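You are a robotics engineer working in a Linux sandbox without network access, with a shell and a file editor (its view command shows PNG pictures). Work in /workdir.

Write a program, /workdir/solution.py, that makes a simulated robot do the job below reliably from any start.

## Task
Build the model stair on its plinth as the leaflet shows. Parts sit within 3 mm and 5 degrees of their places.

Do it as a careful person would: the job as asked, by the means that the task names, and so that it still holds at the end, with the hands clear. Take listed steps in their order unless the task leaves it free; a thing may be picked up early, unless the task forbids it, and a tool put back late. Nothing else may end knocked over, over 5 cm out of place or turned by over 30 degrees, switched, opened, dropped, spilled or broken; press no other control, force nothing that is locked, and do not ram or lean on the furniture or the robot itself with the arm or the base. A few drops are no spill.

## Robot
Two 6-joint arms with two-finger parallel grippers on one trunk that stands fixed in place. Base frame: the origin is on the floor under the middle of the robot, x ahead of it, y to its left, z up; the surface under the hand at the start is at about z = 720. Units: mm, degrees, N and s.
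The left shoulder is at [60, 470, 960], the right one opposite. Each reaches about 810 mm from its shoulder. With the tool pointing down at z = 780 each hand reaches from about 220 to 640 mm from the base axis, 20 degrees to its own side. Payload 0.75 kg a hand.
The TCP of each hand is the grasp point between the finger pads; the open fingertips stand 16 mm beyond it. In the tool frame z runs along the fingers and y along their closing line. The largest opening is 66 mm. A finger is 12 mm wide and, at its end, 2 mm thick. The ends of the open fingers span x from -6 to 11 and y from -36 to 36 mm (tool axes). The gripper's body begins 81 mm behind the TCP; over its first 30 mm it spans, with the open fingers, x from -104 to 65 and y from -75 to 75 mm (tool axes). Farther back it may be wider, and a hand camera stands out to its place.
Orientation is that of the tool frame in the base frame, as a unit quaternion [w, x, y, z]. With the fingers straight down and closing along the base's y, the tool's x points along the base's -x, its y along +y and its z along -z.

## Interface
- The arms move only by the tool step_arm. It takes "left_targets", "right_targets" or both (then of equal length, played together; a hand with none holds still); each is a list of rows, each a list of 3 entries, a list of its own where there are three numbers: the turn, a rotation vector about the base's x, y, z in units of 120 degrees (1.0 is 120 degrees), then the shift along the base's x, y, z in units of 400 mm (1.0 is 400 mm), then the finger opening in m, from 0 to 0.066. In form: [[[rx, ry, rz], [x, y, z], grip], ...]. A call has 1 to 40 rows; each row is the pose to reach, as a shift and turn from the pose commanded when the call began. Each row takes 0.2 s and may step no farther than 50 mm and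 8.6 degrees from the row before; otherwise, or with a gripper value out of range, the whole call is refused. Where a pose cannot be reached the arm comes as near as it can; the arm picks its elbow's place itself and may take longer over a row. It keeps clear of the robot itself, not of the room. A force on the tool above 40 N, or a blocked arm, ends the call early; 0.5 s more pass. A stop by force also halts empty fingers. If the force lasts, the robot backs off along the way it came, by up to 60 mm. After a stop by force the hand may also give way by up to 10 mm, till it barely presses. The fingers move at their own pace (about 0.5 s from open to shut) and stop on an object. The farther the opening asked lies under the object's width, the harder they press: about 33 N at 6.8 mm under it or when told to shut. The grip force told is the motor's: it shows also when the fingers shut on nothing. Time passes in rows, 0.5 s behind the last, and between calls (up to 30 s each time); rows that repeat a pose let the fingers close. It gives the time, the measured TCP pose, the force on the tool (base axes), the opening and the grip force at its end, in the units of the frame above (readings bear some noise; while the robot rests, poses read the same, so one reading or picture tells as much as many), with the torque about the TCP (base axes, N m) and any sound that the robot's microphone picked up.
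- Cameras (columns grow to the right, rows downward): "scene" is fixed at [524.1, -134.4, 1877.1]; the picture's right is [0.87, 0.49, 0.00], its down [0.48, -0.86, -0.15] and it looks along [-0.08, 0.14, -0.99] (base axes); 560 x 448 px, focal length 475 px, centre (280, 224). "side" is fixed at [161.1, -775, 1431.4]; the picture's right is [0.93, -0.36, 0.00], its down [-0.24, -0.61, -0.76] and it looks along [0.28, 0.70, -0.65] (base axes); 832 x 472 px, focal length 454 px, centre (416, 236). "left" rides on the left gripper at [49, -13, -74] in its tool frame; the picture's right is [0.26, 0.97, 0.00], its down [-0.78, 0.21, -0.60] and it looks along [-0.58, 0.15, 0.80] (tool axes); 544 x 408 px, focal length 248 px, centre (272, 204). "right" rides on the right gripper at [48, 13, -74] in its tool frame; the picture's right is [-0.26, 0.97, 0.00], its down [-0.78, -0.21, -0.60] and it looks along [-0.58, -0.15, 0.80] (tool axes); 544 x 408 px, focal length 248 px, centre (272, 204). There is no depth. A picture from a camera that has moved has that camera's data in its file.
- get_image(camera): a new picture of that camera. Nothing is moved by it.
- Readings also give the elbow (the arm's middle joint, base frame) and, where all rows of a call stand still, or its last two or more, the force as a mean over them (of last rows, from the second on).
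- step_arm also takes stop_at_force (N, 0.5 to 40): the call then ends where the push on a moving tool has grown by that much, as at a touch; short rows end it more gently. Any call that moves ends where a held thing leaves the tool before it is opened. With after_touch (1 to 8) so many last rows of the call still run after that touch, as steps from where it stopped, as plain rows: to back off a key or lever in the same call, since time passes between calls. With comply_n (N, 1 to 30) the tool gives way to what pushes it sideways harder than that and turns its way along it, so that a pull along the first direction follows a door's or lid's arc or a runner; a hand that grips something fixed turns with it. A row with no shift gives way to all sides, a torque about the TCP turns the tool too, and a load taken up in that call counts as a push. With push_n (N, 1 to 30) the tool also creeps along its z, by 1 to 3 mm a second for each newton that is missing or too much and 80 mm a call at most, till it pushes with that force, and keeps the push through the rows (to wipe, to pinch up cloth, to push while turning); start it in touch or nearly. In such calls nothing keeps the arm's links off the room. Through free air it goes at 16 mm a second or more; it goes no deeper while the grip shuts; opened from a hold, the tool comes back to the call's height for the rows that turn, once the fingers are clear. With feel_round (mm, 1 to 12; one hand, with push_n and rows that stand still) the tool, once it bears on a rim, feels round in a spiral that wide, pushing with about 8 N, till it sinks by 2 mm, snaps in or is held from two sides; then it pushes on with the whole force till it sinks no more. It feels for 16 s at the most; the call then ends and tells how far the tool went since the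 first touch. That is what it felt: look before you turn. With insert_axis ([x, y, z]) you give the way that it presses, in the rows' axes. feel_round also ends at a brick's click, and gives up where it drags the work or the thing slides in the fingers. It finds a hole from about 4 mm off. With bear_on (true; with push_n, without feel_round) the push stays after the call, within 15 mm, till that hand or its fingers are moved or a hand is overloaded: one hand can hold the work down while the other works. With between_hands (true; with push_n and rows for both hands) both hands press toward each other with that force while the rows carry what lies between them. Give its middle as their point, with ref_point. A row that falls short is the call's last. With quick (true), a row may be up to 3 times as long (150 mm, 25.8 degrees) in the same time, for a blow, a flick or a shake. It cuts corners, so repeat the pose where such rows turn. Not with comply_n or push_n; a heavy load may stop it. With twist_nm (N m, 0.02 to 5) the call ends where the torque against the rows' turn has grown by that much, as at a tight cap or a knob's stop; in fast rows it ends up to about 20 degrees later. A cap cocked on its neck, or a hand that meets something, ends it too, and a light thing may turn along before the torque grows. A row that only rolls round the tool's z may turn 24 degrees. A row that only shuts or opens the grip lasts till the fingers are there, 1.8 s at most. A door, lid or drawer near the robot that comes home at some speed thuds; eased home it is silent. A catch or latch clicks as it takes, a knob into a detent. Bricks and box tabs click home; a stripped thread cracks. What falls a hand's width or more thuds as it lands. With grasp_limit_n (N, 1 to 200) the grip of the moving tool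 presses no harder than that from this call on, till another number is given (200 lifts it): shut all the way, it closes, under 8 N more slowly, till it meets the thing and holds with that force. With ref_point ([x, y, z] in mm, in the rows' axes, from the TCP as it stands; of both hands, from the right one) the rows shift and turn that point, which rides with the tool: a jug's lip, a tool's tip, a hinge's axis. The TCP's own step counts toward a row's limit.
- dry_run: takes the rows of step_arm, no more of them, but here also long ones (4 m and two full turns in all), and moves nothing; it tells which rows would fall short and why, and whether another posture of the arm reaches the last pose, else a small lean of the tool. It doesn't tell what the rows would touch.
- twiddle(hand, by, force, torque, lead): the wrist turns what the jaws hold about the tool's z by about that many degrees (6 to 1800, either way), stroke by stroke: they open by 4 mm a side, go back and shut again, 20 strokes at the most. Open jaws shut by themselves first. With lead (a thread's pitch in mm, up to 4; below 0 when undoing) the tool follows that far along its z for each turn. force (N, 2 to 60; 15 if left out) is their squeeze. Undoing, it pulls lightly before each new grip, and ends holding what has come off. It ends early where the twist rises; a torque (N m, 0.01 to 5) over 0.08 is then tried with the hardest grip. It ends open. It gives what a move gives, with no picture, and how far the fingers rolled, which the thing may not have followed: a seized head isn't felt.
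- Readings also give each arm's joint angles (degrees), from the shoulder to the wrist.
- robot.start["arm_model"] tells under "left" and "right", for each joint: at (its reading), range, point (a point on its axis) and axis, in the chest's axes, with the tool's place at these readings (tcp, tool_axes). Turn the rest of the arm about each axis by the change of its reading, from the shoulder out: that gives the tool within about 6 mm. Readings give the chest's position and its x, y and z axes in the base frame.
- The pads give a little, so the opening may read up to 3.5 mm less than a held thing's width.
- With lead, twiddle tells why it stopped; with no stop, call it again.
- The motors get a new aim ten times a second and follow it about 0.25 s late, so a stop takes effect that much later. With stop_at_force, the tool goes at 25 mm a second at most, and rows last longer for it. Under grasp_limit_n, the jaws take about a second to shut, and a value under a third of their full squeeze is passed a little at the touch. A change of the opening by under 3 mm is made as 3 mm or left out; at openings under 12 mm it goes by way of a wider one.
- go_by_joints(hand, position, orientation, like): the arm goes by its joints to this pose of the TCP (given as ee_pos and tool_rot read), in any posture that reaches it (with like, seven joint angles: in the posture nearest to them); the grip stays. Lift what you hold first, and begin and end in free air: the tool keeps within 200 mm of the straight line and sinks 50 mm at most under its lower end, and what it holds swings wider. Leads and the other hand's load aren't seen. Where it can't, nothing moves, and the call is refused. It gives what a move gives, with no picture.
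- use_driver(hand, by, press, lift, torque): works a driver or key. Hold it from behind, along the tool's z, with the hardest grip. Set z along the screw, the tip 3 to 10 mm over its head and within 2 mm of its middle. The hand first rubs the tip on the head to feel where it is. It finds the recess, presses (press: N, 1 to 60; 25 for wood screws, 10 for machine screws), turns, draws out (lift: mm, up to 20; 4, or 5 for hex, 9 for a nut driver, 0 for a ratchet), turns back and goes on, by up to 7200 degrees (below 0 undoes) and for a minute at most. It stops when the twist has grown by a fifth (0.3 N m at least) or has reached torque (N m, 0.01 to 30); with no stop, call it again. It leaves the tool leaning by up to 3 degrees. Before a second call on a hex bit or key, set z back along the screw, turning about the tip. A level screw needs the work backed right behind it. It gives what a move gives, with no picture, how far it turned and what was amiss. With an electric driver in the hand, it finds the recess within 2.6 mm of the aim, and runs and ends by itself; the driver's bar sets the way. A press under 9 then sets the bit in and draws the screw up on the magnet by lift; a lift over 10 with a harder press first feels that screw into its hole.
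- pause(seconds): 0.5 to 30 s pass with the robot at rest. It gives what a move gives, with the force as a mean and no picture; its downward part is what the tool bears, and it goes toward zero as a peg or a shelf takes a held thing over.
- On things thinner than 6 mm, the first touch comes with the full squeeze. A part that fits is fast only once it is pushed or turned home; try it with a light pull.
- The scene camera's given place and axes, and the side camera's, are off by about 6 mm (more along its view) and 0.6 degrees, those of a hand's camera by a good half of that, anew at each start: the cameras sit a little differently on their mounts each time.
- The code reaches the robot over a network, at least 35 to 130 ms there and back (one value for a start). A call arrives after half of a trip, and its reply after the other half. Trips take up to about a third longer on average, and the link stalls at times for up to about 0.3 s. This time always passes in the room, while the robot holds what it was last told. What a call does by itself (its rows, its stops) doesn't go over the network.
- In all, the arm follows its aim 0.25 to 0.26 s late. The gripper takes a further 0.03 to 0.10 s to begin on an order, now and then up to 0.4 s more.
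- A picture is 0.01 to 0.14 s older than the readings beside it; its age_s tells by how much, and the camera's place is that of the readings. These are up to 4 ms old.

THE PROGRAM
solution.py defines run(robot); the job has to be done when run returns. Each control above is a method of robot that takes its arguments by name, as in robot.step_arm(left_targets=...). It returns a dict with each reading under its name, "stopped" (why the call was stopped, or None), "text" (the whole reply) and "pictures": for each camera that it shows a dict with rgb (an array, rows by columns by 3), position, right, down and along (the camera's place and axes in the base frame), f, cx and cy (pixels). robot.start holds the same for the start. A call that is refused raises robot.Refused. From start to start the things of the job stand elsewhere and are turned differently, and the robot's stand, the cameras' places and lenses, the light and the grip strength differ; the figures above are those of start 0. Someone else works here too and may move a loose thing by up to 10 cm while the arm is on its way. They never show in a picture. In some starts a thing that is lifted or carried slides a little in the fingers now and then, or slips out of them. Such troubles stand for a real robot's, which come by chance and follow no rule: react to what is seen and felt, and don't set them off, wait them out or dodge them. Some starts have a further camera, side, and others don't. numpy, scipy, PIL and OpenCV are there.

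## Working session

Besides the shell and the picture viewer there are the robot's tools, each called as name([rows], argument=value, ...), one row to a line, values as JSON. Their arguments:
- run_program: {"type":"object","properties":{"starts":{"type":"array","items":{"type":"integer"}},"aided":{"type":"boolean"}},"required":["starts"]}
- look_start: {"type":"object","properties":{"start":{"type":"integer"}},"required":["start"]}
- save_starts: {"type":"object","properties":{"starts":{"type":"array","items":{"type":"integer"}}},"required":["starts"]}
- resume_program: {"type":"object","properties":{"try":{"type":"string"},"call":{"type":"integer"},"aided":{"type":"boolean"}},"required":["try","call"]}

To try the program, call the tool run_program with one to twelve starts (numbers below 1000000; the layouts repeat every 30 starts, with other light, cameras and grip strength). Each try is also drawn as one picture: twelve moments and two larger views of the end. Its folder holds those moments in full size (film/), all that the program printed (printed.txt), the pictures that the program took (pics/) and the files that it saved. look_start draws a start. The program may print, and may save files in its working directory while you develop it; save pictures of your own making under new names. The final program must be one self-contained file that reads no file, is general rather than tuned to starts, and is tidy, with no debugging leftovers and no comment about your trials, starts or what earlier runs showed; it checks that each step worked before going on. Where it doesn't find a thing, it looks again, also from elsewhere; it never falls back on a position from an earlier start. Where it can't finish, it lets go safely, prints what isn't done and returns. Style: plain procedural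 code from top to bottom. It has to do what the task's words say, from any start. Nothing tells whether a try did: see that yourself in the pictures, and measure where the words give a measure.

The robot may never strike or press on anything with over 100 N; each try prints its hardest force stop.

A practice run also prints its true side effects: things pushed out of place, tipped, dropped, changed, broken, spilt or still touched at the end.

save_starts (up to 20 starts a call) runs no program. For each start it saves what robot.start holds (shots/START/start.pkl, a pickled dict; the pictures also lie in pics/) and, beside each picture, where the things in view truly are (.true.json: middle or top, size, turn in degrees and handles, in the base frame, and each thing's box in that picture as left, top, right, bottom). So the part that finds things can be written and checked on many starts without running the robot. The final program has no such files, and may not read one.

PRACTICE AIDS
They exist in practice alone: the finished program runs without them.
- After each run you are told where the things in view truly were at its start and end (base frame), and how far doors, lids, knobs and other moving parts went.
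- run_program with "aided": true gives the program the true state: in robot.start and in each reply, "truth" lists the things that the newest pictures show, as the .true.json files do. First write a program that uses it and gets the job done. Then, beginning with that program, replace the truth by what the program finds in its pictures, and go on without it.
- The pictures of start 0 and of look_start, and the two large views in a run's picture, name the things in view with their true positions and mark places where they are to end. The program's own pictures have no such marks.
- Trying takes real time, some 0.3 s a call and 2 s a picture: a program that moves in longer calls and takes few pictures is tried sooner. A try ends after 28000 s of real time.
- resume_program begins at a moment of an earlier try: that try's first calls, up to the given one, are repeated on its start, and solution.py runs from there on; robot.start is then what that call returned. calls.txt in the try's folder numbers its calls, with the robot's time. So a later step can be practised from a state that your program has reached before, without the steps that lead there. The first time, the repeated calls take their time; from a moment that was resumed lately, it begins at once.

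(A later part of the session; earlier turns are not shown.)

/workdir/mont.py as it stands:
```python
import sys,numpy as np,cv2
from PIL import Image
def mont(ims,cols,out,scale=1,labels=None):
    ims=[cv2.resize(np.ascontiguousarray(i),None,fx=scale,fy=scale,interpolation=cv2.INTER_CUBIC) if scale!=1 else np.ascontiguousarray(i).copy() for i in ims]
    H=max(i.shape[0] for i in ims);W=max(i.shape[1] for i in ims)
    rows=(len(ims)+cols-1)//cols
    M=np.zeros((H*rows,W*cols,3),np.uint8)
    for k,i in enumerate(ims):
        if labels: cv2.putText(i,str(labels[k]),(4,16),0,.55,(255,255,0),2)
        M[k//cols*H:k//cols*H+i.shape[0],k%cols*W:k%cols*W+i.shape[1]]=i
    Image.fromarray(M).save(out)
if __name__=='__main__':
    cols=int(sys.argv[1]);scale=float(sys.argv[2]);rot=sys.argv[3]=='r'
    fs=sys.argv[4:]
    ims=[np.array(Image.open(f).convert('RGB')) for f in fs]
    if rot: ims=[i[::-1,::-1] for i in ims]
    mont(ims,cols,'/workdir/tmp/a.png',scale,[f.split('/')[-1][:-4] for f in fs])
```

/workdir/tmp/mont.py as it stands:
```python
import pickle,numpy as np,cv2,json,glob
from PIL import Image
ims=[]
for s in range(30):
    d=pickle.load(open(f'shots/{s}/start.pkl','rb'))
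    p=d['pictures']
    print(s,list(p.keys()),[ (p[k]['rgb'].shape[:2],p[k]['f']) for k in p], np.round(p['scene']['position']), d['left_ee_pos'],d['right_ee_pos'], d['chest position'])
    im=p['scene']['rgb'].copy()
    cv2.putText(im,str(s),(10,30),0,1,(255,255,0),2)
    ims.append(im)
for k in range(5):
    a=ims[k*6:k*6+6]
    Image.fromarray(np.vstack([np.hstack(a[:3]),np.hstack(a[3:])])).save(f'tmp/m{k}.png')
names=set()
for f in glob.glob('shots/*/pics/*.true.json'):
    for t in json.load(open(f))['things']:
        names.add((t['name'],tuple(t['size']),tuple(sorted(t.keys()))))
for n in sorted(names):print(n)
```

```bash
cd /workdir; ls; ls src runs tmp; cat src/a_geom.py src/c_see.py
```

```text
__pycache__
ba.py
dev.py
geo.py
mont.py
pics
runs
shots
shw.py
solution.py
src
start0
tmp
x.txt
xlib.py
runs:
002_start1
004_start0
005_start6
006_start21
007_start19
007_start29

src:
a_geom.py
c_see.py

tmp:
a.png
b.png
ba1.pkl
ba2.pkl
bp.py
cal19.pkl
cal29.pkl
cams5.pkl
m0.png
m1.png
m2.png
m3.png
m4.png
mont.py
mont2.py
o1
o2
steps.pkl
t.py
t2.py
tr.py
tri.py
import cv2
import numpy as np
from scipy.spatial.transform import Rotation

# ---------------------------------------------------------------- rigid frames (mm, degrees)

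EX, EY, EZ = np.eye(3)


def turn(vector):
    return Rotation.from_rotvec(np.radians(vector)).as_matrix()


def turn_of(R):
    return np.degrees(Rotation.from_matrix(R[:3, :3]).as_rotvec())


def frame(p=(0, 0, 0), R=None):
    T = np.eye(4)
    T[:3, 3] = p
    if R is not None:
        T[:3, :3] = R
    return T


def inverse(T):
    return frame(-T[:3, :3].T @ T[:3, 3], T[:3, :3].T)


def carry(T, points):
    return np.asarray(points, float) @ T[:3, :3].T + T[:3, 3]


def motion(x, pivot):
    """The rigid motion that turns by x[3:] about pivot and shifts by x[:3]."""
    R = turn(x[3:])
    return frame(pivot + x[:3] - R @ pivot, R)


def gap(A, B, pivot=None):
    """The shift and turn, about pivot (B's origin if left out), that take frame B to frame A."""
    pivot = B[:3, 3] if pivot is None else pivot
    M = A @ inverse(B)
    return np.r_[carry(M, pivot) - pivot, turn_of(M)]


def unit(v):
    return v / (np.linalg.norm(v, axis=-1, keepdims=True) + 1e-12)


def size(v):
    return float(np.linalg.norm(v))


# ---------------------------------------------------------------- solid shapes and their edges

BENCH, WHITE, OAK, WALNUT, BOARD, HOLE, BLACK, PAPER = range(8)
FACES = 10


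def hull(corners, stuff):
    """A convex piece from its corners: its bounding planes and its edges."""
    from scipy.spatial import ConvexHull
    corners = np.array(corners, float)
    h = ConvexHull(corners)
    planes = h.equations[np.unique(np.round(h.equations, 4) + 0.0, axis=0, return_index=True)[1]]
    on = np.abs(corners @ planes[:, :3].T + planes[:, 3]) < 0.02
    edges = [(corners[i], corners[j]) for i in range(len(corners)) for j in range(i) if (on[i] & on[j]).sum() > 1]
    return dict(planes=planes, edges=edges, stuff=stuff, corners=corners)


def blocks(boxes, stuff, cuts=()):
    """Convex pieces that fill boxes (x0, x1, y0, y1, z0, z1) less the boxes in cuts."""
    boxes = [np.reshape(b, (3, 2)).astype(float) for b in boxes]
    for cut in cuts:
        cut, kept = np.reshape(cut, (3, 2)), []
        for b in boxes:
            if (np.minimum(b[:, 1], cut[:, 1]) - np.maximum(b[:, 0], cut[:, 0]) < 1e-6).any():
                kept.append(b)
                continue
            for axis in (2, 1, 0):
                for side, sign in ((0, 1), (1, -1)):
                    if sign * (cut[axis, side] - b[axis, side]) > 1e-6:
                        kept.append(b.copy())
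                        kept[-1][axis, 1 - side] = b[axis, side] = cut[axis, side]
        boxes = kept
    return [hull([(x, y, z) for x in b[0] for y in b[1] for z in b[2]], stuff) for b in boxes]


def shape(pieces, lathes=(), holes=(), step=2.5):
    """A part's shape. Lathes are (x, y, [(z, radius), ...], stuff), holes (x, y, z, radius), both upright."""
    edges = [e for piece in pieces for e in piece['edges']]
    pieces, rounds = list(pieces), []
    for x, y, profile, stuff in lathes:
        for (z0, r0), (z1, r1) in zip(profile, profile[1:]):
            ring = [(np.cos(a), np.sin(a)) for a in np.arange(8) * np.pi / 4]
            if z1 - z0 > 0.2:
                pieces.append(hull([(x + 0.96 * r * c, y + 0.96 * r * s, z) for z, r in ((z0, r0), (z1, r1))
                                    for c, s in ring], stuff))
                n = max(1, round(np.hypot(z1 - z0, r1 - r0) / step))
                rounds += [(x, y, z0 + (z1 - z0) * t, r0 + (r1 - r0) * t, (r1 - r0) / (z1 - z0), stuff)
                           for t in (np.arange(n) + 0.5) / n]
    count = max(len(p['planes']) for p in pieces)
    planes = np.array([np.vstack([p['planes']] + [p['planes'][:1]] * (count - len(p['planes']))) for p in pieces])
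    corners = np.vstack([p['corners'] for p in pieces])
    made = dict(planes=planes, stuff=np.array([p['stuff'] for p in pieces]), low=corners.min(0), high=corners.max(0),
                rounds=np.reshape(rounds, (-1, 6)), corners=corners)
    points, tangents = [np.zeros((0, 3))], [np.zeros((0, 3))]
    for a, b in edges:
        n = max(1, round(size(b - a) / step))
        points.append(a + np.outer((np.arange(n) + 0.5) / n, b - a))
        tangents.append(np.tile(unit(b - a), (n, 1)))
    points, tangents = np.vstack(points), np.vstack(tangents)
    u = unit(np.cross(tangents, [0.31, 0.57, 0.76]))
    v = np.cross(tangents, u)
    filled = sum((depth_in(made, points + 0.1 * (u * np.cos(a) + v * np.sin(a))) > 0).astype(int)
                 for a in np.arange(16) * np.pi / 8 + 0.1)
    keep = np.flatnonzero((filled > 0) & (filled < 16) & (filled != 8))
    keep = keep[np.unique(np.round(points[keep] / 1.2 + 0.13), axis=0, return_index=True)[1]]
    rims = [(x + r * np.cos(a), y + r * np.sin(a), z, -np.sin(a), np.cos(a), 0)
            for x, y, z, r in holes for a in np.arange(12) * np.pi / 6]
    rims = np.reshape(rims, (-1, 6))
    made.update(points=np.vstack([points[keep], rims[:, :3]]), tangents=np.vstack([tangents[keep], rims[:, 3:]]),
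                rim=np.arange(len(keep) + len(rims)) >= len(keep))
    return made


def depth_in(form, points):
    """How deep each point (in the shape's frame) lies inside the shape; negative outside."""
    planes = form['planes']
    outside = (points @ planes[..., :3].reshape(-1, 3).T).reshape(len(points), *planes.shape[:2]) + planes[..., 3]
    return -outside.max(2).min(1)


def cast(bodies, origin, rays):
    """Where rays from origin first meet a body: the multiple of each ray, the stuff and the face's normal."""
    reach, stuff, normal = np.full(len(rays), 1e6), np.full(len(rays), BENCH), np.tile(EZ, (len(rays), 1))
    for form, T in bodies:
        o, d = carry(inverse(T), origin), rays @ T[:3, :3] + 1e-9
        a, b = (form['low'] - o) / d, (form['high'] - o) / d
        near = np.flatnonzero(np.maximum(np.minimum(a, b).max(1), 0) < np.minimum(np.maximum(a, b).min(1), reach))
        if not len(near):
            continue
        planes = form['planes']
        slope = (d[near] @ planes[..., :3].reshape(-1, 3).T).reshape(len(near), *planes.shape[:2])
        t = -(planes[..., :3] @ o + planes[..., 3]) / slope
        entries = np.where(slope < 0, t, -1e9)
        enter = entries.max(2)
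        enter[(enter > np.where(slope > 0, t, 1e9).min(2)) | (enter < 0)] = 1e7
        piece, rows = enter.argmin(1), np.arange(len(near))
        first = enter[rows, piece] < reach[near]
        rows, piece, near = rows[first], piece[first], near[first]
        reach[near], stuff[near] = enter[rows, piece], form['stuff'][piece]
        normal[near] = planes[piece, entries[rows, piece].argmax(1), :3] @ T[:3, :3].T
    return reach, stuff, normal
# ---------------------------------------------------------------- matching shapes to pictures

# Brightness and redness (red less blue) of each stuff's upturned face.
TONES = np.array([(125, 3), (215, 0), (125, 90), (72, 42), (130, 50), (35, 12), (35, 0), (200, 0)], float)
REDNESS_WEIGHT = 1.3


def view_of(picture, camera):
    """A picture made ready for matching; camera is its believed frame."""
    rgb = picture['rgb'].astype(np.float32)
    tones = np.dstack([rgb.mean(2), REDNESS_WEIGHT * (rgb[..., 0] - rgb[..., 2])])
    return dict(rgb=picture['rgb'], tones=cv2.GaussianBlur(tones, (0, 0), 0.6), T=camera, f=picture['f'],
                centre=np.array([picture['cx'], picture['cy']]) - 0.5, extent=np.array(rgb.shape[1::-1]))


def project(view, points):
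    q = (points - view['T'][:3, 3]) @ view['T'][:3, :3]
    depth = np.maximum(q[..., 2], 1e-3)
    return q[..., :2] / depth[..., None] * view['f'] + view['centre'], depth


def rays_of(view, pixels):
    flat = (np.asarray(pixels, float) - view['centre']) / view['f']
    return np.concatenate([flat, np.ones(flat.shape[:-1] + (1,))], -1) @ view['T'][:3, :3].T


def outline(form, T, eye):
    """Points and tangents on a body's edges and, as seen from eye, on the outlines of its round pieces."""
    x, y, z, r, slope, stuff = form['rounds'].T
    o = carry(inverse(T), eye)
    cosine = (r + slope * (o[2] - z)) / (np.hypot(o[0] - x, o[1] - y) + 1e-9)
    points, tangents = [form['points']], [form['tangents']]
    inner, side = [np.where(form['rim'], HOLE, -1)], [np.cross(EZ, form['tangents'])]
    for sign in (1, -1):
        angle = np.arctan2(o[1] - y, o[0] - x) + sign * np.arccos(np.clip(cosine, -1, 1))
        c, s, seen = np.cos(angle), np.sin(angle), np.abs(cosine) < 0.97
        points.append(np.c_[x + r * c, y + r * s, z][seen])
        tangents.append(unit(np.c_[slope * c, slope * s, np.ones(len(c))])[seen])
        inner.append(stuff[seen].astype(int))
        side.append(unit(np.c_[-c, -s, slope])[seen])
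    R = T[:3, :3].T
    return carry(T, np.vstack(points)), np.vstack(tangents) @ R, np.concatenate(inner), np.vstack(side) @ R


def sight(view, wanted, others, screens=(), spacing=4.0, limit=1400):
    """The edges of the wanted bodies that the view should show, each with the change of tone expected across it.

    Others may hide them; screens are bodies known only roughly, near which nothing is taken."""
    eye = view['T'][:3, 3]
    parts = [outline(form, T, eye) for form, T in wanted]
    points, tangents, inner, side = (np.concatenate([p[k] for p in parts]) for k in range(4))
    owner = np.concatenate([np.full(len(p[0]), k) for k, p in enumerate(parts)])
    pixels, depth = project(view, points)
    along = project(view, points + 0.5 * tangents)[0] - pixels
    length = np.linalg.norm(along, axis=1) * 2
    keep = (depth > 25) & (pixels > 5).all(1) & (pixels < view['extent'] - 6).all(1) & (length * depth > 0.25 * view['f'])
    keep &= (np.arange(len(points)) * 0.618034) % 1 < length * 2.5 / spacing
    keep = np.flatnonzero(keep)
    bodies = list(wanted) + list(others)
    keep = keep[cast(bodies, eye, points[keep] - eye)[0] > 1 - 0.35 / depth[keep]]
    for offset in ((0, 0), (5, 0), (-5, 0), (0, 5), (0, -5)) if screens else ():
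        keep = keep[cast(screens, eye, rays_of(view, pixels[keep] + offset))[0] > depth[keep] + 12]
    if len(keep) > limit:
        keep = keep[np.linspace(0, len(keep) - 1, limit).astype(int)]
    points, tangents, inner, side, owner, pixels = (a[keep] for a in (points, tangents, inner, side, owner, pixels))
    across = unit(along[keep])[:, ::-1] * [-1, 1]
    inward = np.sign(((project(view, points + 0.3 * side)[0] - pixels) * across).sum(1))
    sides = []
    for sign in (-1, 1):
        reach, stuff, normal = cast(bodies, eye, rays_of(view, pixels + sign * 1.3 * across))
        own = (inner >= 0) & (inward == sign)
        stuff[own], normal[own] = inner[own], EX
        sides.append((stuff, normal, TONES[stuff] * (0.68 + 0.32 * np.maximum(normal[:, 2:], -0.5)), reach))
    (stuff_a, normal_a, tone_a, reach_a), (stuff_b, normal_b, tone_b, reach_b) = sides
    behind = np.where(stuff_a == stuff_b, np.sign(reach_b - reach_a) * (np.abs(reach_b - reach_a) > 0.03 * depth[keep]), 0)
    tone_b = tone_b * 0.8 ** behind[:, None]
    change = (tone_b - tone_a) * [1, REDNESS_WEIGHT]
    level = (tone_a[:, 0] + tone_b[:, 0]) / 2
    sure = (np.linalg.norm(change, axis=1) > 0.3 * level)
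    change[~sure & (np.abs(change[:, 1]) < 12)] = (1, 0)
    keep = (stuff_a != stuff_b) | ((normal_a * normal_b).sum(1) < 0.9) | (behind != 0)
    return dict(view=view, points=points[keep], tangents=tangents[keep], owner=owner[keep], sure=sure[keep],
                change=unit(change[keep]), stuffs=np.c_[stuff_a, stuff_b][keep])


def strength_of(edges, steps, level):
    """How well changes of tone (edge by place by tone) agree with those expected: 0 to 1."""
    agree = (steps * edges['change'][:, None]).sum(2) / (level + 25)
    agree = np.where(edges['sure'][:, None], np.maximum(agree, 0), np.abs(agree) * 0.8)
    return agree ** 2 / (agree ** 2 + 0.12 ** 2), agree


def cross_sections(edges, M, reach):
    """The picture sampled across each edge once moved by M: pixels, directions, offsets, match and contrast."""
    view, points = edges['view'], carry(M, edges['points'])
    pixels = project(view, points)[0]
    along = unit(project(view, points + 0.5 * edges['tangents'] @ M[:3, :3].T)[0] - pixels)
    across = along[:, ::-1] * [-1, 1]
    offsets = np.arange(-reach - 1, reach + 1.01, 0.5)
    tones = 0
    for slide in (-1.3, 0, 1.3):
        at = (pixels[:, None] + offsets[:, None] * across[:, None] + slide * along[:, None]).astype(np.float32)
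        tones = tones + cv2.remap(view['tones'], at, None, cv2.INTER_LINEAR, borderMode=cv2.BORDER_REPLICATE) / 3
    level = cv2.blur(tones[..., 0], (13, 1), borderType=cv2.BORDER_REPLICATE)[:, 2:-2]
    match, contrast = strength_of(edges, tones[:, 4:] - tones[:, :-4], level)
    return pixels, across, offsets[2:-2], match, contrast


def peaks_of(offsets, match, contrast):
    """The local maxima of each cross-section: their exact offsets and their match (0 elsewhere)."""
    before, here, after = contrast[:, :-2], contrast[:, 1:-1], contrast[:, 2:]
    peak = (here > before) & (here >= after)
    shift = np.where(peak, 0.25 * (before - after) / np.minimum(before - 2 * here + after, -1e-9), 0)
    return offsets[1:-1] + shift, np.where(peak, match[:, 1:-1], 0)


def slopes_of(view, points, across, pivot):
    """How far points move along across (pixels) for each mm of shift and each degree of turn about pivot."""
    R = view['T'][:3, :3]
    q = (points - view['T'][:3, 3]) @ R
    q[:, 2] = np.maximum(q[:, 2], 5)
    pull = np.c_[across, -(across * q[:, :2]).sum(1) / q[:, 2]] * (view['f'] / q[:, 2:]) @ R.T
    return np.c_[pull, np.radians(np.cross(points - pivot, pull))]


def settle(sets, pivot, spread, start=None, widths=(3.0, 2.0, 1.3, 0.8), mean=None):
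    """The rigid motion of the edges in sets that fits their pictures best.

    spread is the covariance of that motion's shift and turn about pivot, beforehand, about mean.
    Gives the shift and turn, their covariance, and the match of each edge."""
    x = np.zeros(6) if start is None else np.array(start, float)
    mean = np.zeros(6) if mean is None else mean
    belief = np.linalg.inv(spread)
    sets = [edges for edges in sets if len(edges['points'])]
    total, matches = belief, [np.zeros(0)]
    for width in widths if sets else ():
        M, lines = motion(x, pivot), []
        for edges in sets:
            _, across, offsets, match, contrast = cross_sections(edges, M, np.ceil(2.5 * width + 1))
            slopes = slopes_of(edges['view'], carry(M, edges['points']), across, pivot + x[:3])
            lines.append((slopes, *peaks_of(offsets, match, contrast)))
        slopes, places, match = (np.concatenate([line[k] for line in lines]) for k in range(3))
        step = np.zeros(6)
        for _ in range(4):
            near = match * np.exp(-0.5 * ((places - (slopes @ step)[:, None]) / width) ** 2)
            weight = near.sum(1)
            aim = (near * places).sum(1) / (weight + 1e-9)
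            weight = weight / (weight + 0.3) / (2.5 * width) ** 2
            total = belief + slopes.T @ (slopes * weight[:, None])
            step = np.linalg.solve(total, slopes.T @ (weight * aim) - belief @ (x - mean))
        x = np.r_[x[:3] + step[:3], turn_of(turn(step[3:]) @ turn(x[3:]))]
        matches = [near.max(1)]
    return x, np.linalg.inv(total), matches[0]


def scan(edges, pivot, trials, blur=2.0, limit=350):
    """A rough match for each of the trial shifts and turns of the edges."""
    view = edges['view']
    pick = np.linspace(0, len(edges['points']) - 1, min(limit, len(edges['points']))).astype(int)
    few = {key: edges[key][pick] for key in ('points', 'tangents', 'sure', 'change')}
    soft = cv2.GaussianBlur(view['tones'], (0, 0), blur)
    field = np.dstack([cv2.Sobel(soft, -1, 1, 0), cv2.Sobel(soft, -1, 0, 1)]) * (0.2 * blur)
    field = (field / (soft[..., :1] + 25)).astype(np.float32)
    scores = []
    for chunk in np.array_split(trials, len(trials) // 400 + 1):
        R = turn(chunk[:, 3:]).transpose(0, 2, 1)
        points = (few['points'] - pivot) @ R + (pivot + chunk[:, None, :3])
        pixels = project(view, points)[0]
        along = unit(project(view, points + 0.5 * few['tangents'] @ R)[0] - pixels)
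        at = cv2.remap(field, np.clip(pixels, -9, 9999).astype(np.float32), None, cv2.INTER_LINEAR)
        steps = at[..., 2:] * along[..., :1] - at[..., :2] * along[..., 1:]
        scores.append(strength_of(few, steps.transpose(1, 0, 2), -24)[0].mean(0))
    return np.concatenate(scores)


def seek(sets, pivot, spread, trials, tries=4, blur=2.0):
    """settle from the best few of many trial motions."""
    sets = [edges for edges in sets if len(edges['points'])]
    if not sets:
        return np.zeros(6), spread, np.zeros(0)
    scores = sum(scan(edges, pivot, trials, blur) * len(edges['points']) for edges in sets)
    points, view = sets[0]['points'][::max(1, len(sets[0]['points']) // 12)], sets[0]['view']
    spots = project(view, (points - pivot) @ turn(trials[:, 3:]).transpose(0, 2, 1) + pivot + trials[:, None, :3])[0]
    results = []
    for _ in range(tries):
        best = scores.argmax()
        results.append(settle(sets, pivot, spread, trials[best], (4.0, 3.0, 2.0, 1.3, 0.8)))
        scores[np.linalg.norm(spots - spots[best], axis=2).mean(1) < 3 * blur] = -1
    return max(results, key=lambda r: r[2].sum() - 0.5 * r[0] @ np.linalg.solve(spread, r[0]))


def grid(*spans):
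    """Trial motions: every combination of six (half range, step) spans; 0 for one that stays fixed."""
    axes = [np.arange(-(s[0] // s[1]), s[0] // s[1] + 1) * s[1] if s else [0.0] for s in spans]
    return np.stack(np.meshgrid(*axes, indexing='ij'), -1).reshape(-1, 6)
```

```bash
cd /workdir; cat xlib.py dev.py geo.py; cat tmp/t2.py
```

```text
import numpy as np, pickle, time
from scipy.spatial.transform import Rotation as Rot
DOWN=np.array([[-1.,0,0],[0,1,0],[0,0,-1]])
CAMP={'left':np.array([49.,-13,-74]),'right':np.array([48.,13,-74])}
def qR(q): return Rot.from_quat([q[1],q[2],q[3],q[0]]).as_matrix()
def rv(v): return Rot.from_rotvec(np.radians(v)).as_matrix()
def lg(R): return np.degrees(Rot.from_matrix(R).as_rotvec())
class X:
    def __init__(s,robot):
        s.r=robot; s.last=robot.start; s.cmd={}; s.grip={}; s.log=[]
        for h in ('left','right'):
            s.cmd[h]=s.pose(h); s.grip[h]=66.
    def pose(s,h): return np.array(s.last[h+'_ee_pos'],float), qR(s.last[h+'_tool_rot'])
    def move(s,h,p=None,R=None,g=None,step=40,astep=7,hold=0,**kw):
        p0,R0=s.cmd[h]
        p=p0 if p is None else np.array(p,float); R=R0 if R is None else R
        if g is not None: s.grip[h]=g
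        d=p-p0; w=lg(R@R0.T)
        n=int(max(1,np.ceil(np.linalg.norm(d)/step),np.ceil(np.linalg.norm(w)/astep)))
        rows=[[list(w*k/n/120),list(d*k/n/400),s.grip[h]/1000] for k in list(range(1,n+1))+[n]*hold]
        s.last=s.r.step_arm(**{h+'_targets':rows},**kw)
        s.cmd[h]=(p,R)
        q,Q=s.pose(h)
        print(h,'t',s.last['clock'],'cmd',p.round(1),'err',(q-p).round(1),lg(Q@R.T).round(1),'F',s.last[h+'_ft_force'],'w',s.last[h+'_width'],s.last['stopped'])
        return s.last
    def pic(s,cam,name=None):
        o=s.r.get_image(camera=cam)
        s.log.append((name,cam,o)); 
        return o
    def save(s,f='log.pkl'): pickle.dump(s.log,open(f,'wb'))
CAMR={'left':np.array([[0.26,0.97,0],[-0.78,0.21,-0.6],[-0.58,0.15,0.8]]).T,'right':np.array([[-0.26,0.97,0],[-0.78,-0.21,-0.6],[-0.58,-0.15,0.8]]).T}
def view(h,target,R,dist):
    return np.array(target,float)-R@CAMR[h][:,2]*dist-R@CAMP[h]
SH={'left':np.array([60.,470,960]),'right':np.array([60.,-470,960])}
SG={'left':-1,'right':1}
def Ry(a): return rv([0,a,0])
def Rz(a): return rv([0,0,a])
def Rx(a): return rv([a,0,0])
def fk(h,q):
    s=SG[h]; R1=Rz(s*q[0]); R2=R1@Ry(q[1]); e=SH[h]+R2@[60,0,300]; R3=R2@Ry(q[3]); w=e+R3@[0,0,300]
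    R=R3@Rz(s*q[4])@Ry(q[5])@Rz(s*q[6]); return w+R[:,2]*199.7,R
def ik(h,p,R):
    s=SG[h]; w=np.array(p)-R[:,2]*199.7-SH[h]; a=np.degrees(np.arctan2(w[1],w[0])); r=np.hypot(w[0],w[1]); d=np.linalg.norm(w)
    L=np.hypot(60,300); c=(d*d-L*L-300**2)/(2*L*300); b=np.arccos(np.clip(c,-1,1))
    up=np.degrees(np.arctan2(r,w[2])-np.arctan2(300*np.sin(b),L+300*np.cos(b)))
    q2=up-11.31; q4=np.degrees(b)+11.31
    M=(Rz(a)@Ry(q2+q4)).T@R
    q6=np.degrees(np.arccos(np.clip(M[2,2],-1,1))); q5=np.degrees(np.arctan2(M[1,2],M[0,2])); q7=np.degrees(np.arctan2(M[2,1],-M[2,0]))
    return np.array([s*a,q2,0,q4,s*q5,q6,s*q7]),d
def _move(s,h,p=None,R=None,g=None,step=40,astep=7,hold=0,**kw):
    p0,R0=s.cmd[h]
    p=p0 if p is None else np.array(p,float); R=R0 if R is None else R
    if g is not None: s.grip[h]=g
    d=p-p0; w=lg(R@R0.T)
    n=int(max(1,np.ceil(np.linalg.norm(d)/step),np.ceil(np.linalg.norm(w)/astep)))
    rows=[[list(w*k/n/120),list(d*k/n/400),s.grip[h]/1000] for k in list(range(1,n+1))+[n]*hold]
    s.last=s.r.step_arm(**{h+'_targets':rows},**kw)
    s.cmd[h]=(p,R)
    q,Q=s.pose(h)
    print(h,'t',s.last['clock'],'cmd',p.round(1),'err',(q-p).round(1),lg(Q@R.T).round(1),'F',s.last[h+'_ft_force'],'w',s.last[h+'_width'],s.last['stopped'],file=s.f,flush=True)
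    return s.last
def _pic(s,cam,name=None):
    o=s.r.get_image(camera=cam); o['reading']=s.last; o['cmd']=dict(s.cmd)
    s.log.append((name,cam,o)); return o
X.move=_move; X.pic=_pic; X.f=open('x.txt','w')
import sys,pickle,glob,time
sys.path.insert(0,'/workdir')
from mont import mont
for _f in sorted(glob.glob('/workdir/src/*.py')): exec(compile(open(_f).read(),_f,'exec'),globals())
def camT(c): 
    R=Rotation.from_matrix(np.array([c['right'],c['down'],c['along']]).T).as_matrix()
    return frame(c['position'],R)
def overlay(view,sets,scale=2,crop=None,M=None):
    im=cv2.resize(np.ascontiguousarray(view['rgb']),None,fx=scale,fy=scale,interpolation=cv2.INTER_CUBIC)
    for e in sets:
        if not len(e['points']): continue
        e=dict(e,view=view)
        px,across,off,match,con=cross_sections(e,np.eye(4) if M is None else M,3)
        pl,m=peaks_of(off,match,con); g=(m*np.exp(-.5*(pl/.8)**2)).max(1)
        for p,gg in zip(px,g):
            q=(p+.5)*scale-.5
            cv2.circle(im,(int(q[0]*16),int(q[1]*16)),14,(0,255,0) if gg>.3 else (255,0,255),-1,cv2.LINE_AA,4)
    if crop: im=im[int(crop[1]*scale):int(crop[3]*scale),int(crop[0]*scale):int(crop[2]*scale)]
    return im
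np.set_printoptions(precision=2,suppress=True,linewidth=170)
from dev import *
G0=dict(c=510,tl=57,tw=26.5,rl=39.5,rt=3,sw=7,pw=10,px0=444,px1=576,py0=-108,py1=180,pz=741,gx=41,gw=7.5,gy1=134.5,gy0=-42,gz=735,cy0=121,cy1=128.5,my=152.5,mw=6.5,
 wx=48,wy0=-94,wy1=-42,wi=34,wd=-46,lx=57,ly0=-98,ly1=-42,lt=-45,ltx=34,lz=863,lz0=855,lmy=-57.5,
 s1=28.5,sl0=4,sl1=11,sld=6,bore=20,br=3.7,dw=33.5,dr=2.6,dh=7,
 srx0=496,srx1=594,sry0=-362,sry1=-156,srz=732,
 rrx0=462,rrx1=568,rry0=238,rry1=392,rrz=732,
 tbx0=322,tbx1=382,tby0=140,tby1=490,tbz=728,
 sbx0=390,sbx1=420,sby0=-324,sby1=-166,sbz=742,
 pbx0=332,pbx1=446,pby0=-402,pby1=-357,pbz=740,tallx=419,tallz=900,fw=5,fd=40,fd2=40,
 tt=-22.5,ttx=33.5,thy=-13,thx=41,thr=3.3,tsy=0,tsr=4.5)
def string(g,side):
    bx=[(-g['sw'],g['sw'],88-44*(k+1),88-44*k,0,g['s1']+30*k) for k in range(4)]
    x=(7-g['sld'],9) if side<0 else (-9,-7+g['sld'])
    cuts=[(*x,88-44*k-g['sl1'],88-44*k-g['sl0'],g['s1']+30*k-30,200) for k in range(4)]
    la=[(0,88-44*k-g['dw'],[(g['s1']+30*k,g['dr']),(g['s1']+30*k+g['dh']-2.5,g['dr']),(g['s1']+30*k+g['dh'],g['dr']-1)],OAK) for k in range(4)]
    ho=[(0,88-44*k-g['bore'],g['s1']+30*k,g['br']) for k in range(4)] if side>0 else []
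    return shape(blocks(bx,WHITE,cuts),la,ho)
def plinth(g):
    c=g['c']
    cuts=[(c+s*g['gx']-g['gw'],c+s*g['gx']+g['gw'],g['gy0'],g['gy1'],g['gz'],800) for s in (-1,1)]+[(c-41,c+41,g['cy0'],g['cy1'],g['gz'],800),(c+g['gx']-g['mw'],c+g['gx']+g['mw'],g['my']-g['mw'],g['my']+g['mw'],725,800)]
    p=blocks([(g['px0'],g['px1'],g['py0'],g['py1'],720,g['pz'])],WALNUT,cuts)
    w=blocks([(c-g['wx'],c+g['wx'],g['wy0'],g['wy1'],g['pz'],g['lz0'])],WHITE,[(c-g['wi'],c+g['wi'],g['wd'],0,0,999)])
    l=blocks([(c-g['lx'],c+g['lx'],g['ly0'],g['ly1'],g['lz0'],g['lz'])],OAK,[(c-g['ltx'],c+g['ltx'],g['lt'],0,0,999),(c+g['gx']-g['mw'],c+g['gx']+g['mw'],g['lmy']-g['mw'],g['lmy']+g['mw'],0,999)])
    return shape(p+w+l)
def board(g,k): return shape(blocks([(g[k+'x0'],g[k+'x1'],g[k+'y0'],g[k+'y1'],720,g[k+'z'])],BOARD))
def post(g,top,fd): return shape(blocks([(-g['pw'],g['pw'],-g['pw'],g['pw'],g['pbz'],top)],OAK,[(-g['fw'],g['fw'],-20,20,top-fd,999)]))
def tread(g): return shape(blocks([(-g['tl'],g['tl'],g['tt'],g['tw'],-4,4),(-g['ttx'],g['ttx'],-26.5,g['tt'],-4,4)],OAK),holes=[(-g['thx'],g['thy'],4,g['thr']),(g['thx'],g['thy'],4,g['thr']),(g['thx'],g['tsy'],4,g['tsr'])])
BUILD=dict(plinth=plinth,plain=lambda g:string(g,-1),bored=lambda g:string(g,1),sr=lambda g:board(g,'sr'),rr=lambda g:board(g,'rr'),tb=lambda g:board(g,'tb'),sb=lambda g:board(g,'sb'),pb=lambda g:board(g,'pb'),
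  short=lambda g:post(g,882,g['fd']),tall=lambda g:post(g,g['tallz'],g['fd2']),tread=tread,riser=lambda g:shape(blocks([(-g['rl'],g['rl'],-g['rt'],g['rt'],-15,15)],WHITE)),
  spindle=lambda g:shape([],[(0,0,[(742,5.5),(760,5.5),(820,4.5),(838,3.5),(848,2.5)],WHITE)]))
def layout(g,treads):
    L=[(k,np.eye(4)) for k in ('plinth','sr','rr','tb','sb','pb')]+[('plain',frame((515,-260,726))),('bored',frame((575,-260,726))),('short',frame((357,-380,0))),('tall',frame((g['tallx'],-380,0)))]
    L+=[('riser',frame((515,258+38*k,739))) for k in range(4)]+[('spindle',frame((405,-185-40*k,0))) for k in range(4)]
    L+=[('tread',frame((x,y,732),turn([0,0,a+90]))) for x,y,a in treads]
    return L
import sys;sys.path.insert(0,'/workdir')
from dev import *
import xlib
from scipy.optimize import least_squares
J=[0,1,3,4,5,6]
def chain(h,q):
    s=xlib.SG[h];Rz,Ry=xlib.Rz,xlib.Ry;S=xlib.SH[h]
    R1=Rz(s*q[0]);R2=R1@Ry(q[1]);e=S+R2@[60,0,300];R3=R2@Ry(q[2]);w=e+R3@[0,0,300];R4=R3@Rz(s*q[3]);R5=R4@Ry(q[4]);R=R5@Rz(s*q[5])
    return frame(w+R[:,2]*199.7,R),[S,S,e,w,w,w],[s*EZ,R1[:,1],R1[:,1],s*R3[:,2],R4[:,1],s*R[:,2]]
def grav(h,q):
    T,P,A=chain(h,q); ms=[(0.8,(P[1]+P[2])/2,1),(0.7,(P[2]+P[3])/2,2),(0.9,carry(T,[-15,0,-125]),5)]
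    return np.array([sum(m*np.cross(c-P[j],-EZ)@A[j] for m,c,k in ms if j<=k) for j in range(6)])*9.81e-3
for s in (29,19):
  D0=pickle.load(open(f'tmp/cal{s}.pkl','rb'))
  for h in ('left','right'):
    D=[d for d in D0 if d['h']==h and d['m']>.45 and d['n']>200]
    for d in D:
        rd=d['rd'];d['tool']=frame(rd[h+'_ee_pos'],xlib.qR(rd[h+'_tool_rot']));d['q']=np.array(rd[h+'_joint angles'])[J];d['g']=grav(h,d['q'])
        d['qc']=xlib.ik(h,*d['cmd'])[0][J]
    mo=np.mean([gap(inverse(d['tool'])@d['T0'],inverse(D[0]['tool'])@D[0]['T0']) for d in D],0); M0=inverse(D[0]['tool'])@D[0]['T0']; M0=motion(mo,M0[:3,3])@M0
    def res(x,use):
        r=[]
        for d in D:
            q=d['q']+x[:6]+use[0]*x[12:18]*d['g']+use[1]*x[18:24]*np.tanh(d['g']/np.array([1,.3,.2,.03,.03,.01]))+use[2]*x[24:30]*np.clip(d['qc']-d['q'],-1,1)+use[3]*(x[36:42]*np.sin(np.radians(d['q']))+x[42:48]*np.cos(np.radians(d['q'])))
            T=motion(use[4]*x[30:36],xlib.SH[h])@chain(h,q)[0]@inverse(chain(h,d['q'])[0])@d['T0']@inverse(M0)@motion(x[6:12],M0[:3,3])@M0
            r.append(gap(d['T'],T)*[1,1,1,4,4,4])
        return np.r_[np.ravel(r),x*.1]
    print(s,h,len(D))
    for use in ([0,0,0,0,0],[1,0,0,0,0],[1,1,0,0,0],[1,1,1,0,0],[1,1,0,0,1],[1,1,1,1,1]):
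        o=least_squares(res,np.zeros(48),args=(use,),loss='soft_l1',max_nfev=8);r=o.fun[:-48].reshape(-1,6)/[1,1,1,4,4,4]
        print(use,np.sqrt((r**2).mean(0)))
        if use==[1,1,0,0,0] or use==[1,1,1,1,1]: print(o.x.reshape(-1,6)[:8 if use[3] else 4])
```

View /workdir/start0/pics/000_side.png

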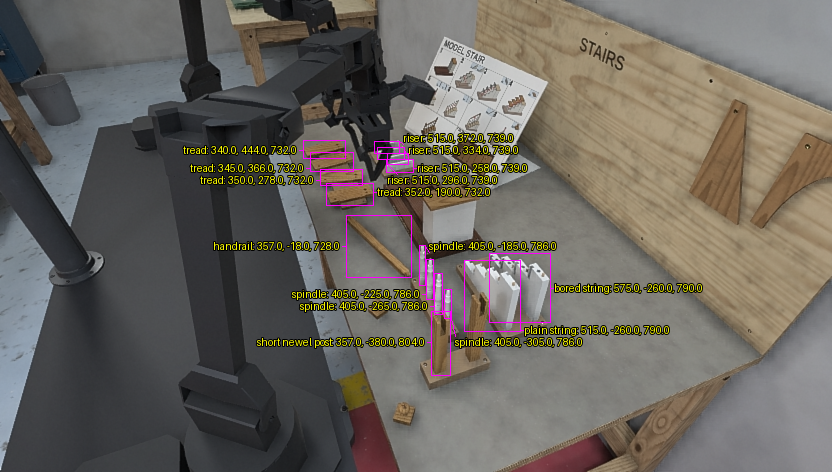

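```bash
cd /workdir; cat solution.py; ls start0/pics shots/0 shots/0/pics; python3 -c "
import json
d=json.load(open('shots/0/pics/'+[f for f in __import__('os').listdir('shots/0/pics') if 'scene.true' in f][0]))
print(json.dumps(d)[:3500])
"; cat shw.py mont.py
```

```text
import sys,os,time
sys.path.insert(0,'/workdir')
from xlib import *
def run(robot):
    x=X(robot); O=np.array([-50,50,0.]); rng=np.random.default_rng(1)
    def ok(h,p,R):
        q,d=ik(h,p,R)
        return not(d>592 or q[5]>118 or q[5]<20 or abs(q[6])>160 or abs(q[4])>100 or q[1]>66)
    def go(h,p,R,name=None):
        if not ok(h,p,R): print('SKIP',name,p,ik(h,p,R)); return
        x.move(h,p,R,hold=2)
        if name: x.pic(h,name)
    x.move('right',[300,-300,1030],DOWN)
    for h in ('left','right'):
        s=-SG[h]
        go(h,[560,80+s*330 if h=='right' else 400,1000] if h=='right' else [300,500,1000],DOWN)
        go(h,[430,-360,960] if h=='right' else [400,560,800],DOWN)
        for g in (66,50,30,14,0,66):
            x.move(h,g=g,hold=5); x.pic(h,'own')
        go(h,[350,s*330,1000],DOWN)
    for h in ('left','right'):
        s=-SG[h]; n=0
        while n<36:
            t=np.array([rng.uniform(380,540),rng.uniform(0,380) if h=='left' else rng.uniform(-380,30),760])+O
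            a=rng.uniform(0,45); az=rng.uniform(-100,100)
            R=Rz(az)@Ry(-a)@Rz(-az)@Rz(rng.uniform(-120,120))@DOWN
            p=view(h,t,R,rng.uniform(260,380))
            if p[2]<935 or p[2]>1080 or p[0]>520 or p[0]<220 or s*p[1]<-30 or (R@CAMR[h][:,2])[2]>-.55: continue
            p0,R0=x.cmd[h]; w=lg(R@R0.T)
            if not all(ok(h,p0+(p-p0)*k,rv(w*k)@R0) for k in np.linspace(0.05,1,12)): continue
            go(h,p,R,'cal'); n+=1
        p0,R0=x.cmd[h]
        go(h,[300,s*330,1000],DOWN)
    # the left gripper seen by the right camera
    for yaw in (0,45,90,135,-45,-90):
        go('left',[330,40,900],Rz(yaw)@DOWN)
        R=Rz(90)@Ry(-35)@DOWN
        go('right',view('right',[330,40,950],R,230),R,'other'); x.pic('left','self')
    x.save()
shots/0:
pics
start.pkl

shots/0/pics:
000_left.json
000_left.png
000_left.true.json
000_right.json
000_right.png
000_right.true.json
000_scene.json
000_scene.png
000_scene.true.json
000_side.json
000_side.png
000_side.true.json

start0/pics:
000_left.json
000_left.png
000_right.json
000_right.png
000_scene.json
000_scene.png
000_side.json
000_side.png
{"time_s": 0.0, "things": [{"name": "plain string", "centre": [515.0, -260.0, 790.0], "size": [176.0, 14.0, 129.0], "yaw": -90.0, "tilt": 0, "foot_top_z": [726.0, 855.0], "box": [224, 307, 271, 386]}, {"name": "bored string", "centre": [575.0, -260.0, 790.0], "size": [176.0, 14.0, 129.0], "yaw": -90.0, "tilt": 0, "foot_top_z": [726.0, 855.0], "box": [249, 319, 294, 401]}, {"name": "riser", "centre": [515.0, 372.0, 739.0], "size": [6.0, 79.0, 30.0], "yaw": -90.0, "tilt": 0, "foot_top_z": [724.0, 754.0], "box": [359, 105, 389, 124]}, {"name": "tread", "centre": [340.0, 444.0, 732.0], "size": [53.0, 114.0, 8.0], "yaw": -86.0, "tilt": 0, "foot_top_z": [728.0, 736.0], "box":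 [301, 44, 349, 79]}, {"name": "spindle", "centre": [405.0, -185.0, 786.0], "size": [12.0, 12.0, 124.0], "yaw": -90.0, "tilt": 0, "foot_top_z": [724.0, 848.0], "box": [218, 287, 227, 293]}, {"name": "riser", "centre": [515.0, 334.0, 739.0], "size": [6.0, 79.0, 30.0], "yaw": -90.0, "tilt": 0, "foot_top_z": [724.0, 754.0], "box": [352, 118, 382, 137]}, {"name": "tread", "centre": [345.0, 366.0, 732.0], "size": [53.0, 114.0, 8.0], "yaw": -84.0, "tilt": 0, "foot_top_z": [728.0, 736.0], "box": [288, 70, 337, 105]}, {"name": "spindle", "centre": [405.0, -225.0, 786.0], "size": [12.0, 12.0, 124.0], "yaw": -90.0, "tilt": 0, "foot_top_z": [724.0, 848.0], "box": [209, 303, 219, 308]}, {"name": "riser", "centre": [515.0, 296.0, 739.0], "size": [6.0, 79.0, 30.0], "yaw": -90.0, "tilt": 0, "foot_top_z": [724.0, 754.0], "box": [344, 131, 375, 150]}, {"name": "tread", "centre": [350.0, 278.0, 732.0], "size": [53.0, 114.0, 8.0], "yaw": -103.0, "tilt": 0, "foot_top_z": [728.0, 736.0], "box": [279, 95, 322, 139]}, {"name": "spindle", "centre": [405.0, -265.0, 786.0], "size": [12.0, 12.0, 124.0], "yaw": -90.0, "tilt": 0, "foot_top_z": [724.0, 848.0], "box": [200, 318, 210, 325]}, {"name": "riser", "centre": [515.0, 258.0, 739.0], "size": [6.0, 79.0, 30.0], "yaw": -90.0, "tilt": 0, "foot_top_z": [724.0, 754.0], "box": [338, 144, 368, 163]}, {"name": "tread", "centre": [352.0, 190.0, 732.0], "size": [53.0, 114.0, 8.0], "yaw": -90.0, "tilt": 0, "foot_top_z": [728.0, 736.0], "box": [257, 127, 307, 166]}, {"name": "spindle", "centre": [405.0, -305.0, 786.0], "size": [12.0, 12.0, 124.0], "yaw": -90.0, "tilt": 0, "foot_top_z": [724.0, 848.0], "box": [190, 333, 202, 341]}, {"name": "handrail", "centre": [357.0, -18.0, 728.0], "size": [260.0, 16.0, 17.0], "yaw": -74.0, "tilt": 0, "foot_top_z": [720.0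, 737.0], "box": [233, 170, 257, 249]}, {"name": "short newel post", "centre": [357.0, -380.0, 804.0], "size": [20.0, 20.0, 156.0], "yaw": -90.0, "tilt": 0, "foot_top_z": [726.0, 882.0], "box": [143, 349, 171, 370]}]}
import pickle,sys
sys.path.insert(0,'/workdir')
from mont import *
L=pickle.load(open(sys.argv[1],'rb'))
cols=int(sys.argv[2]);sc=float(sys.argv[3]);idx=[int(a) for a in sys.argv[4].split(',')]
crop=[int(a) for a in sys.argv[5].split(',')] if len(sys.argv)>5 else [0,0,2000,2000]
ims=[L[i][2]['pictures'][L[i][1]]['rgb'][crop[1]:crop[3],crop[0]:crop[2]] for i in idx]
mont(ims,cols,'/workdir/tmp/a.png',sc,idx)
import sys,numpy as np,cv2
from PIL import Image
def mont(ims,cols,out,scale=1,labels=None):
    ims=[cv2.resize(np.ascontiguousarray(i),None,fx=scale,fy=scale,interpolation=cv2.INTER_CUBIC) if scale!=1 else np.ascontiguousarray(i).copy() for i in ims]
    H=max(i.shape[0] for i in ims);W=max(i.shape[1] for i in ims)
    rows=(len(ims)+cols-1)//cols
    M=np.zeros((H*rows,W*cols,3),np.uint8)
    for k,i in enumerate(ims):
        if labels: cv2.putText(i,str(labels[k]),(4,16),0,.55,(255,255,0),2)
        M[k//cols*H:k//cols*H+i.shape[0],k%cols*W:k%cols*W+i.shape[1]]=i
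    Image.fromarray(M).save(out)
if __name__=='__main__':
    cols=int(sys.argv[1]);scale=float(sys.argv[2]);rot=sys.argv[3]=='r'
    fs=sys.argv[4:]
    ims=[np.array(Image.open(f).convert('RGB')) for f in fs]
    if rot: ims=[i[::-1,::-1] for i in ims]
    mont(ims,cols,'/workdir/tmp/a.png',scale,[f.split('/')[-1][:-4] for f in fs])
```

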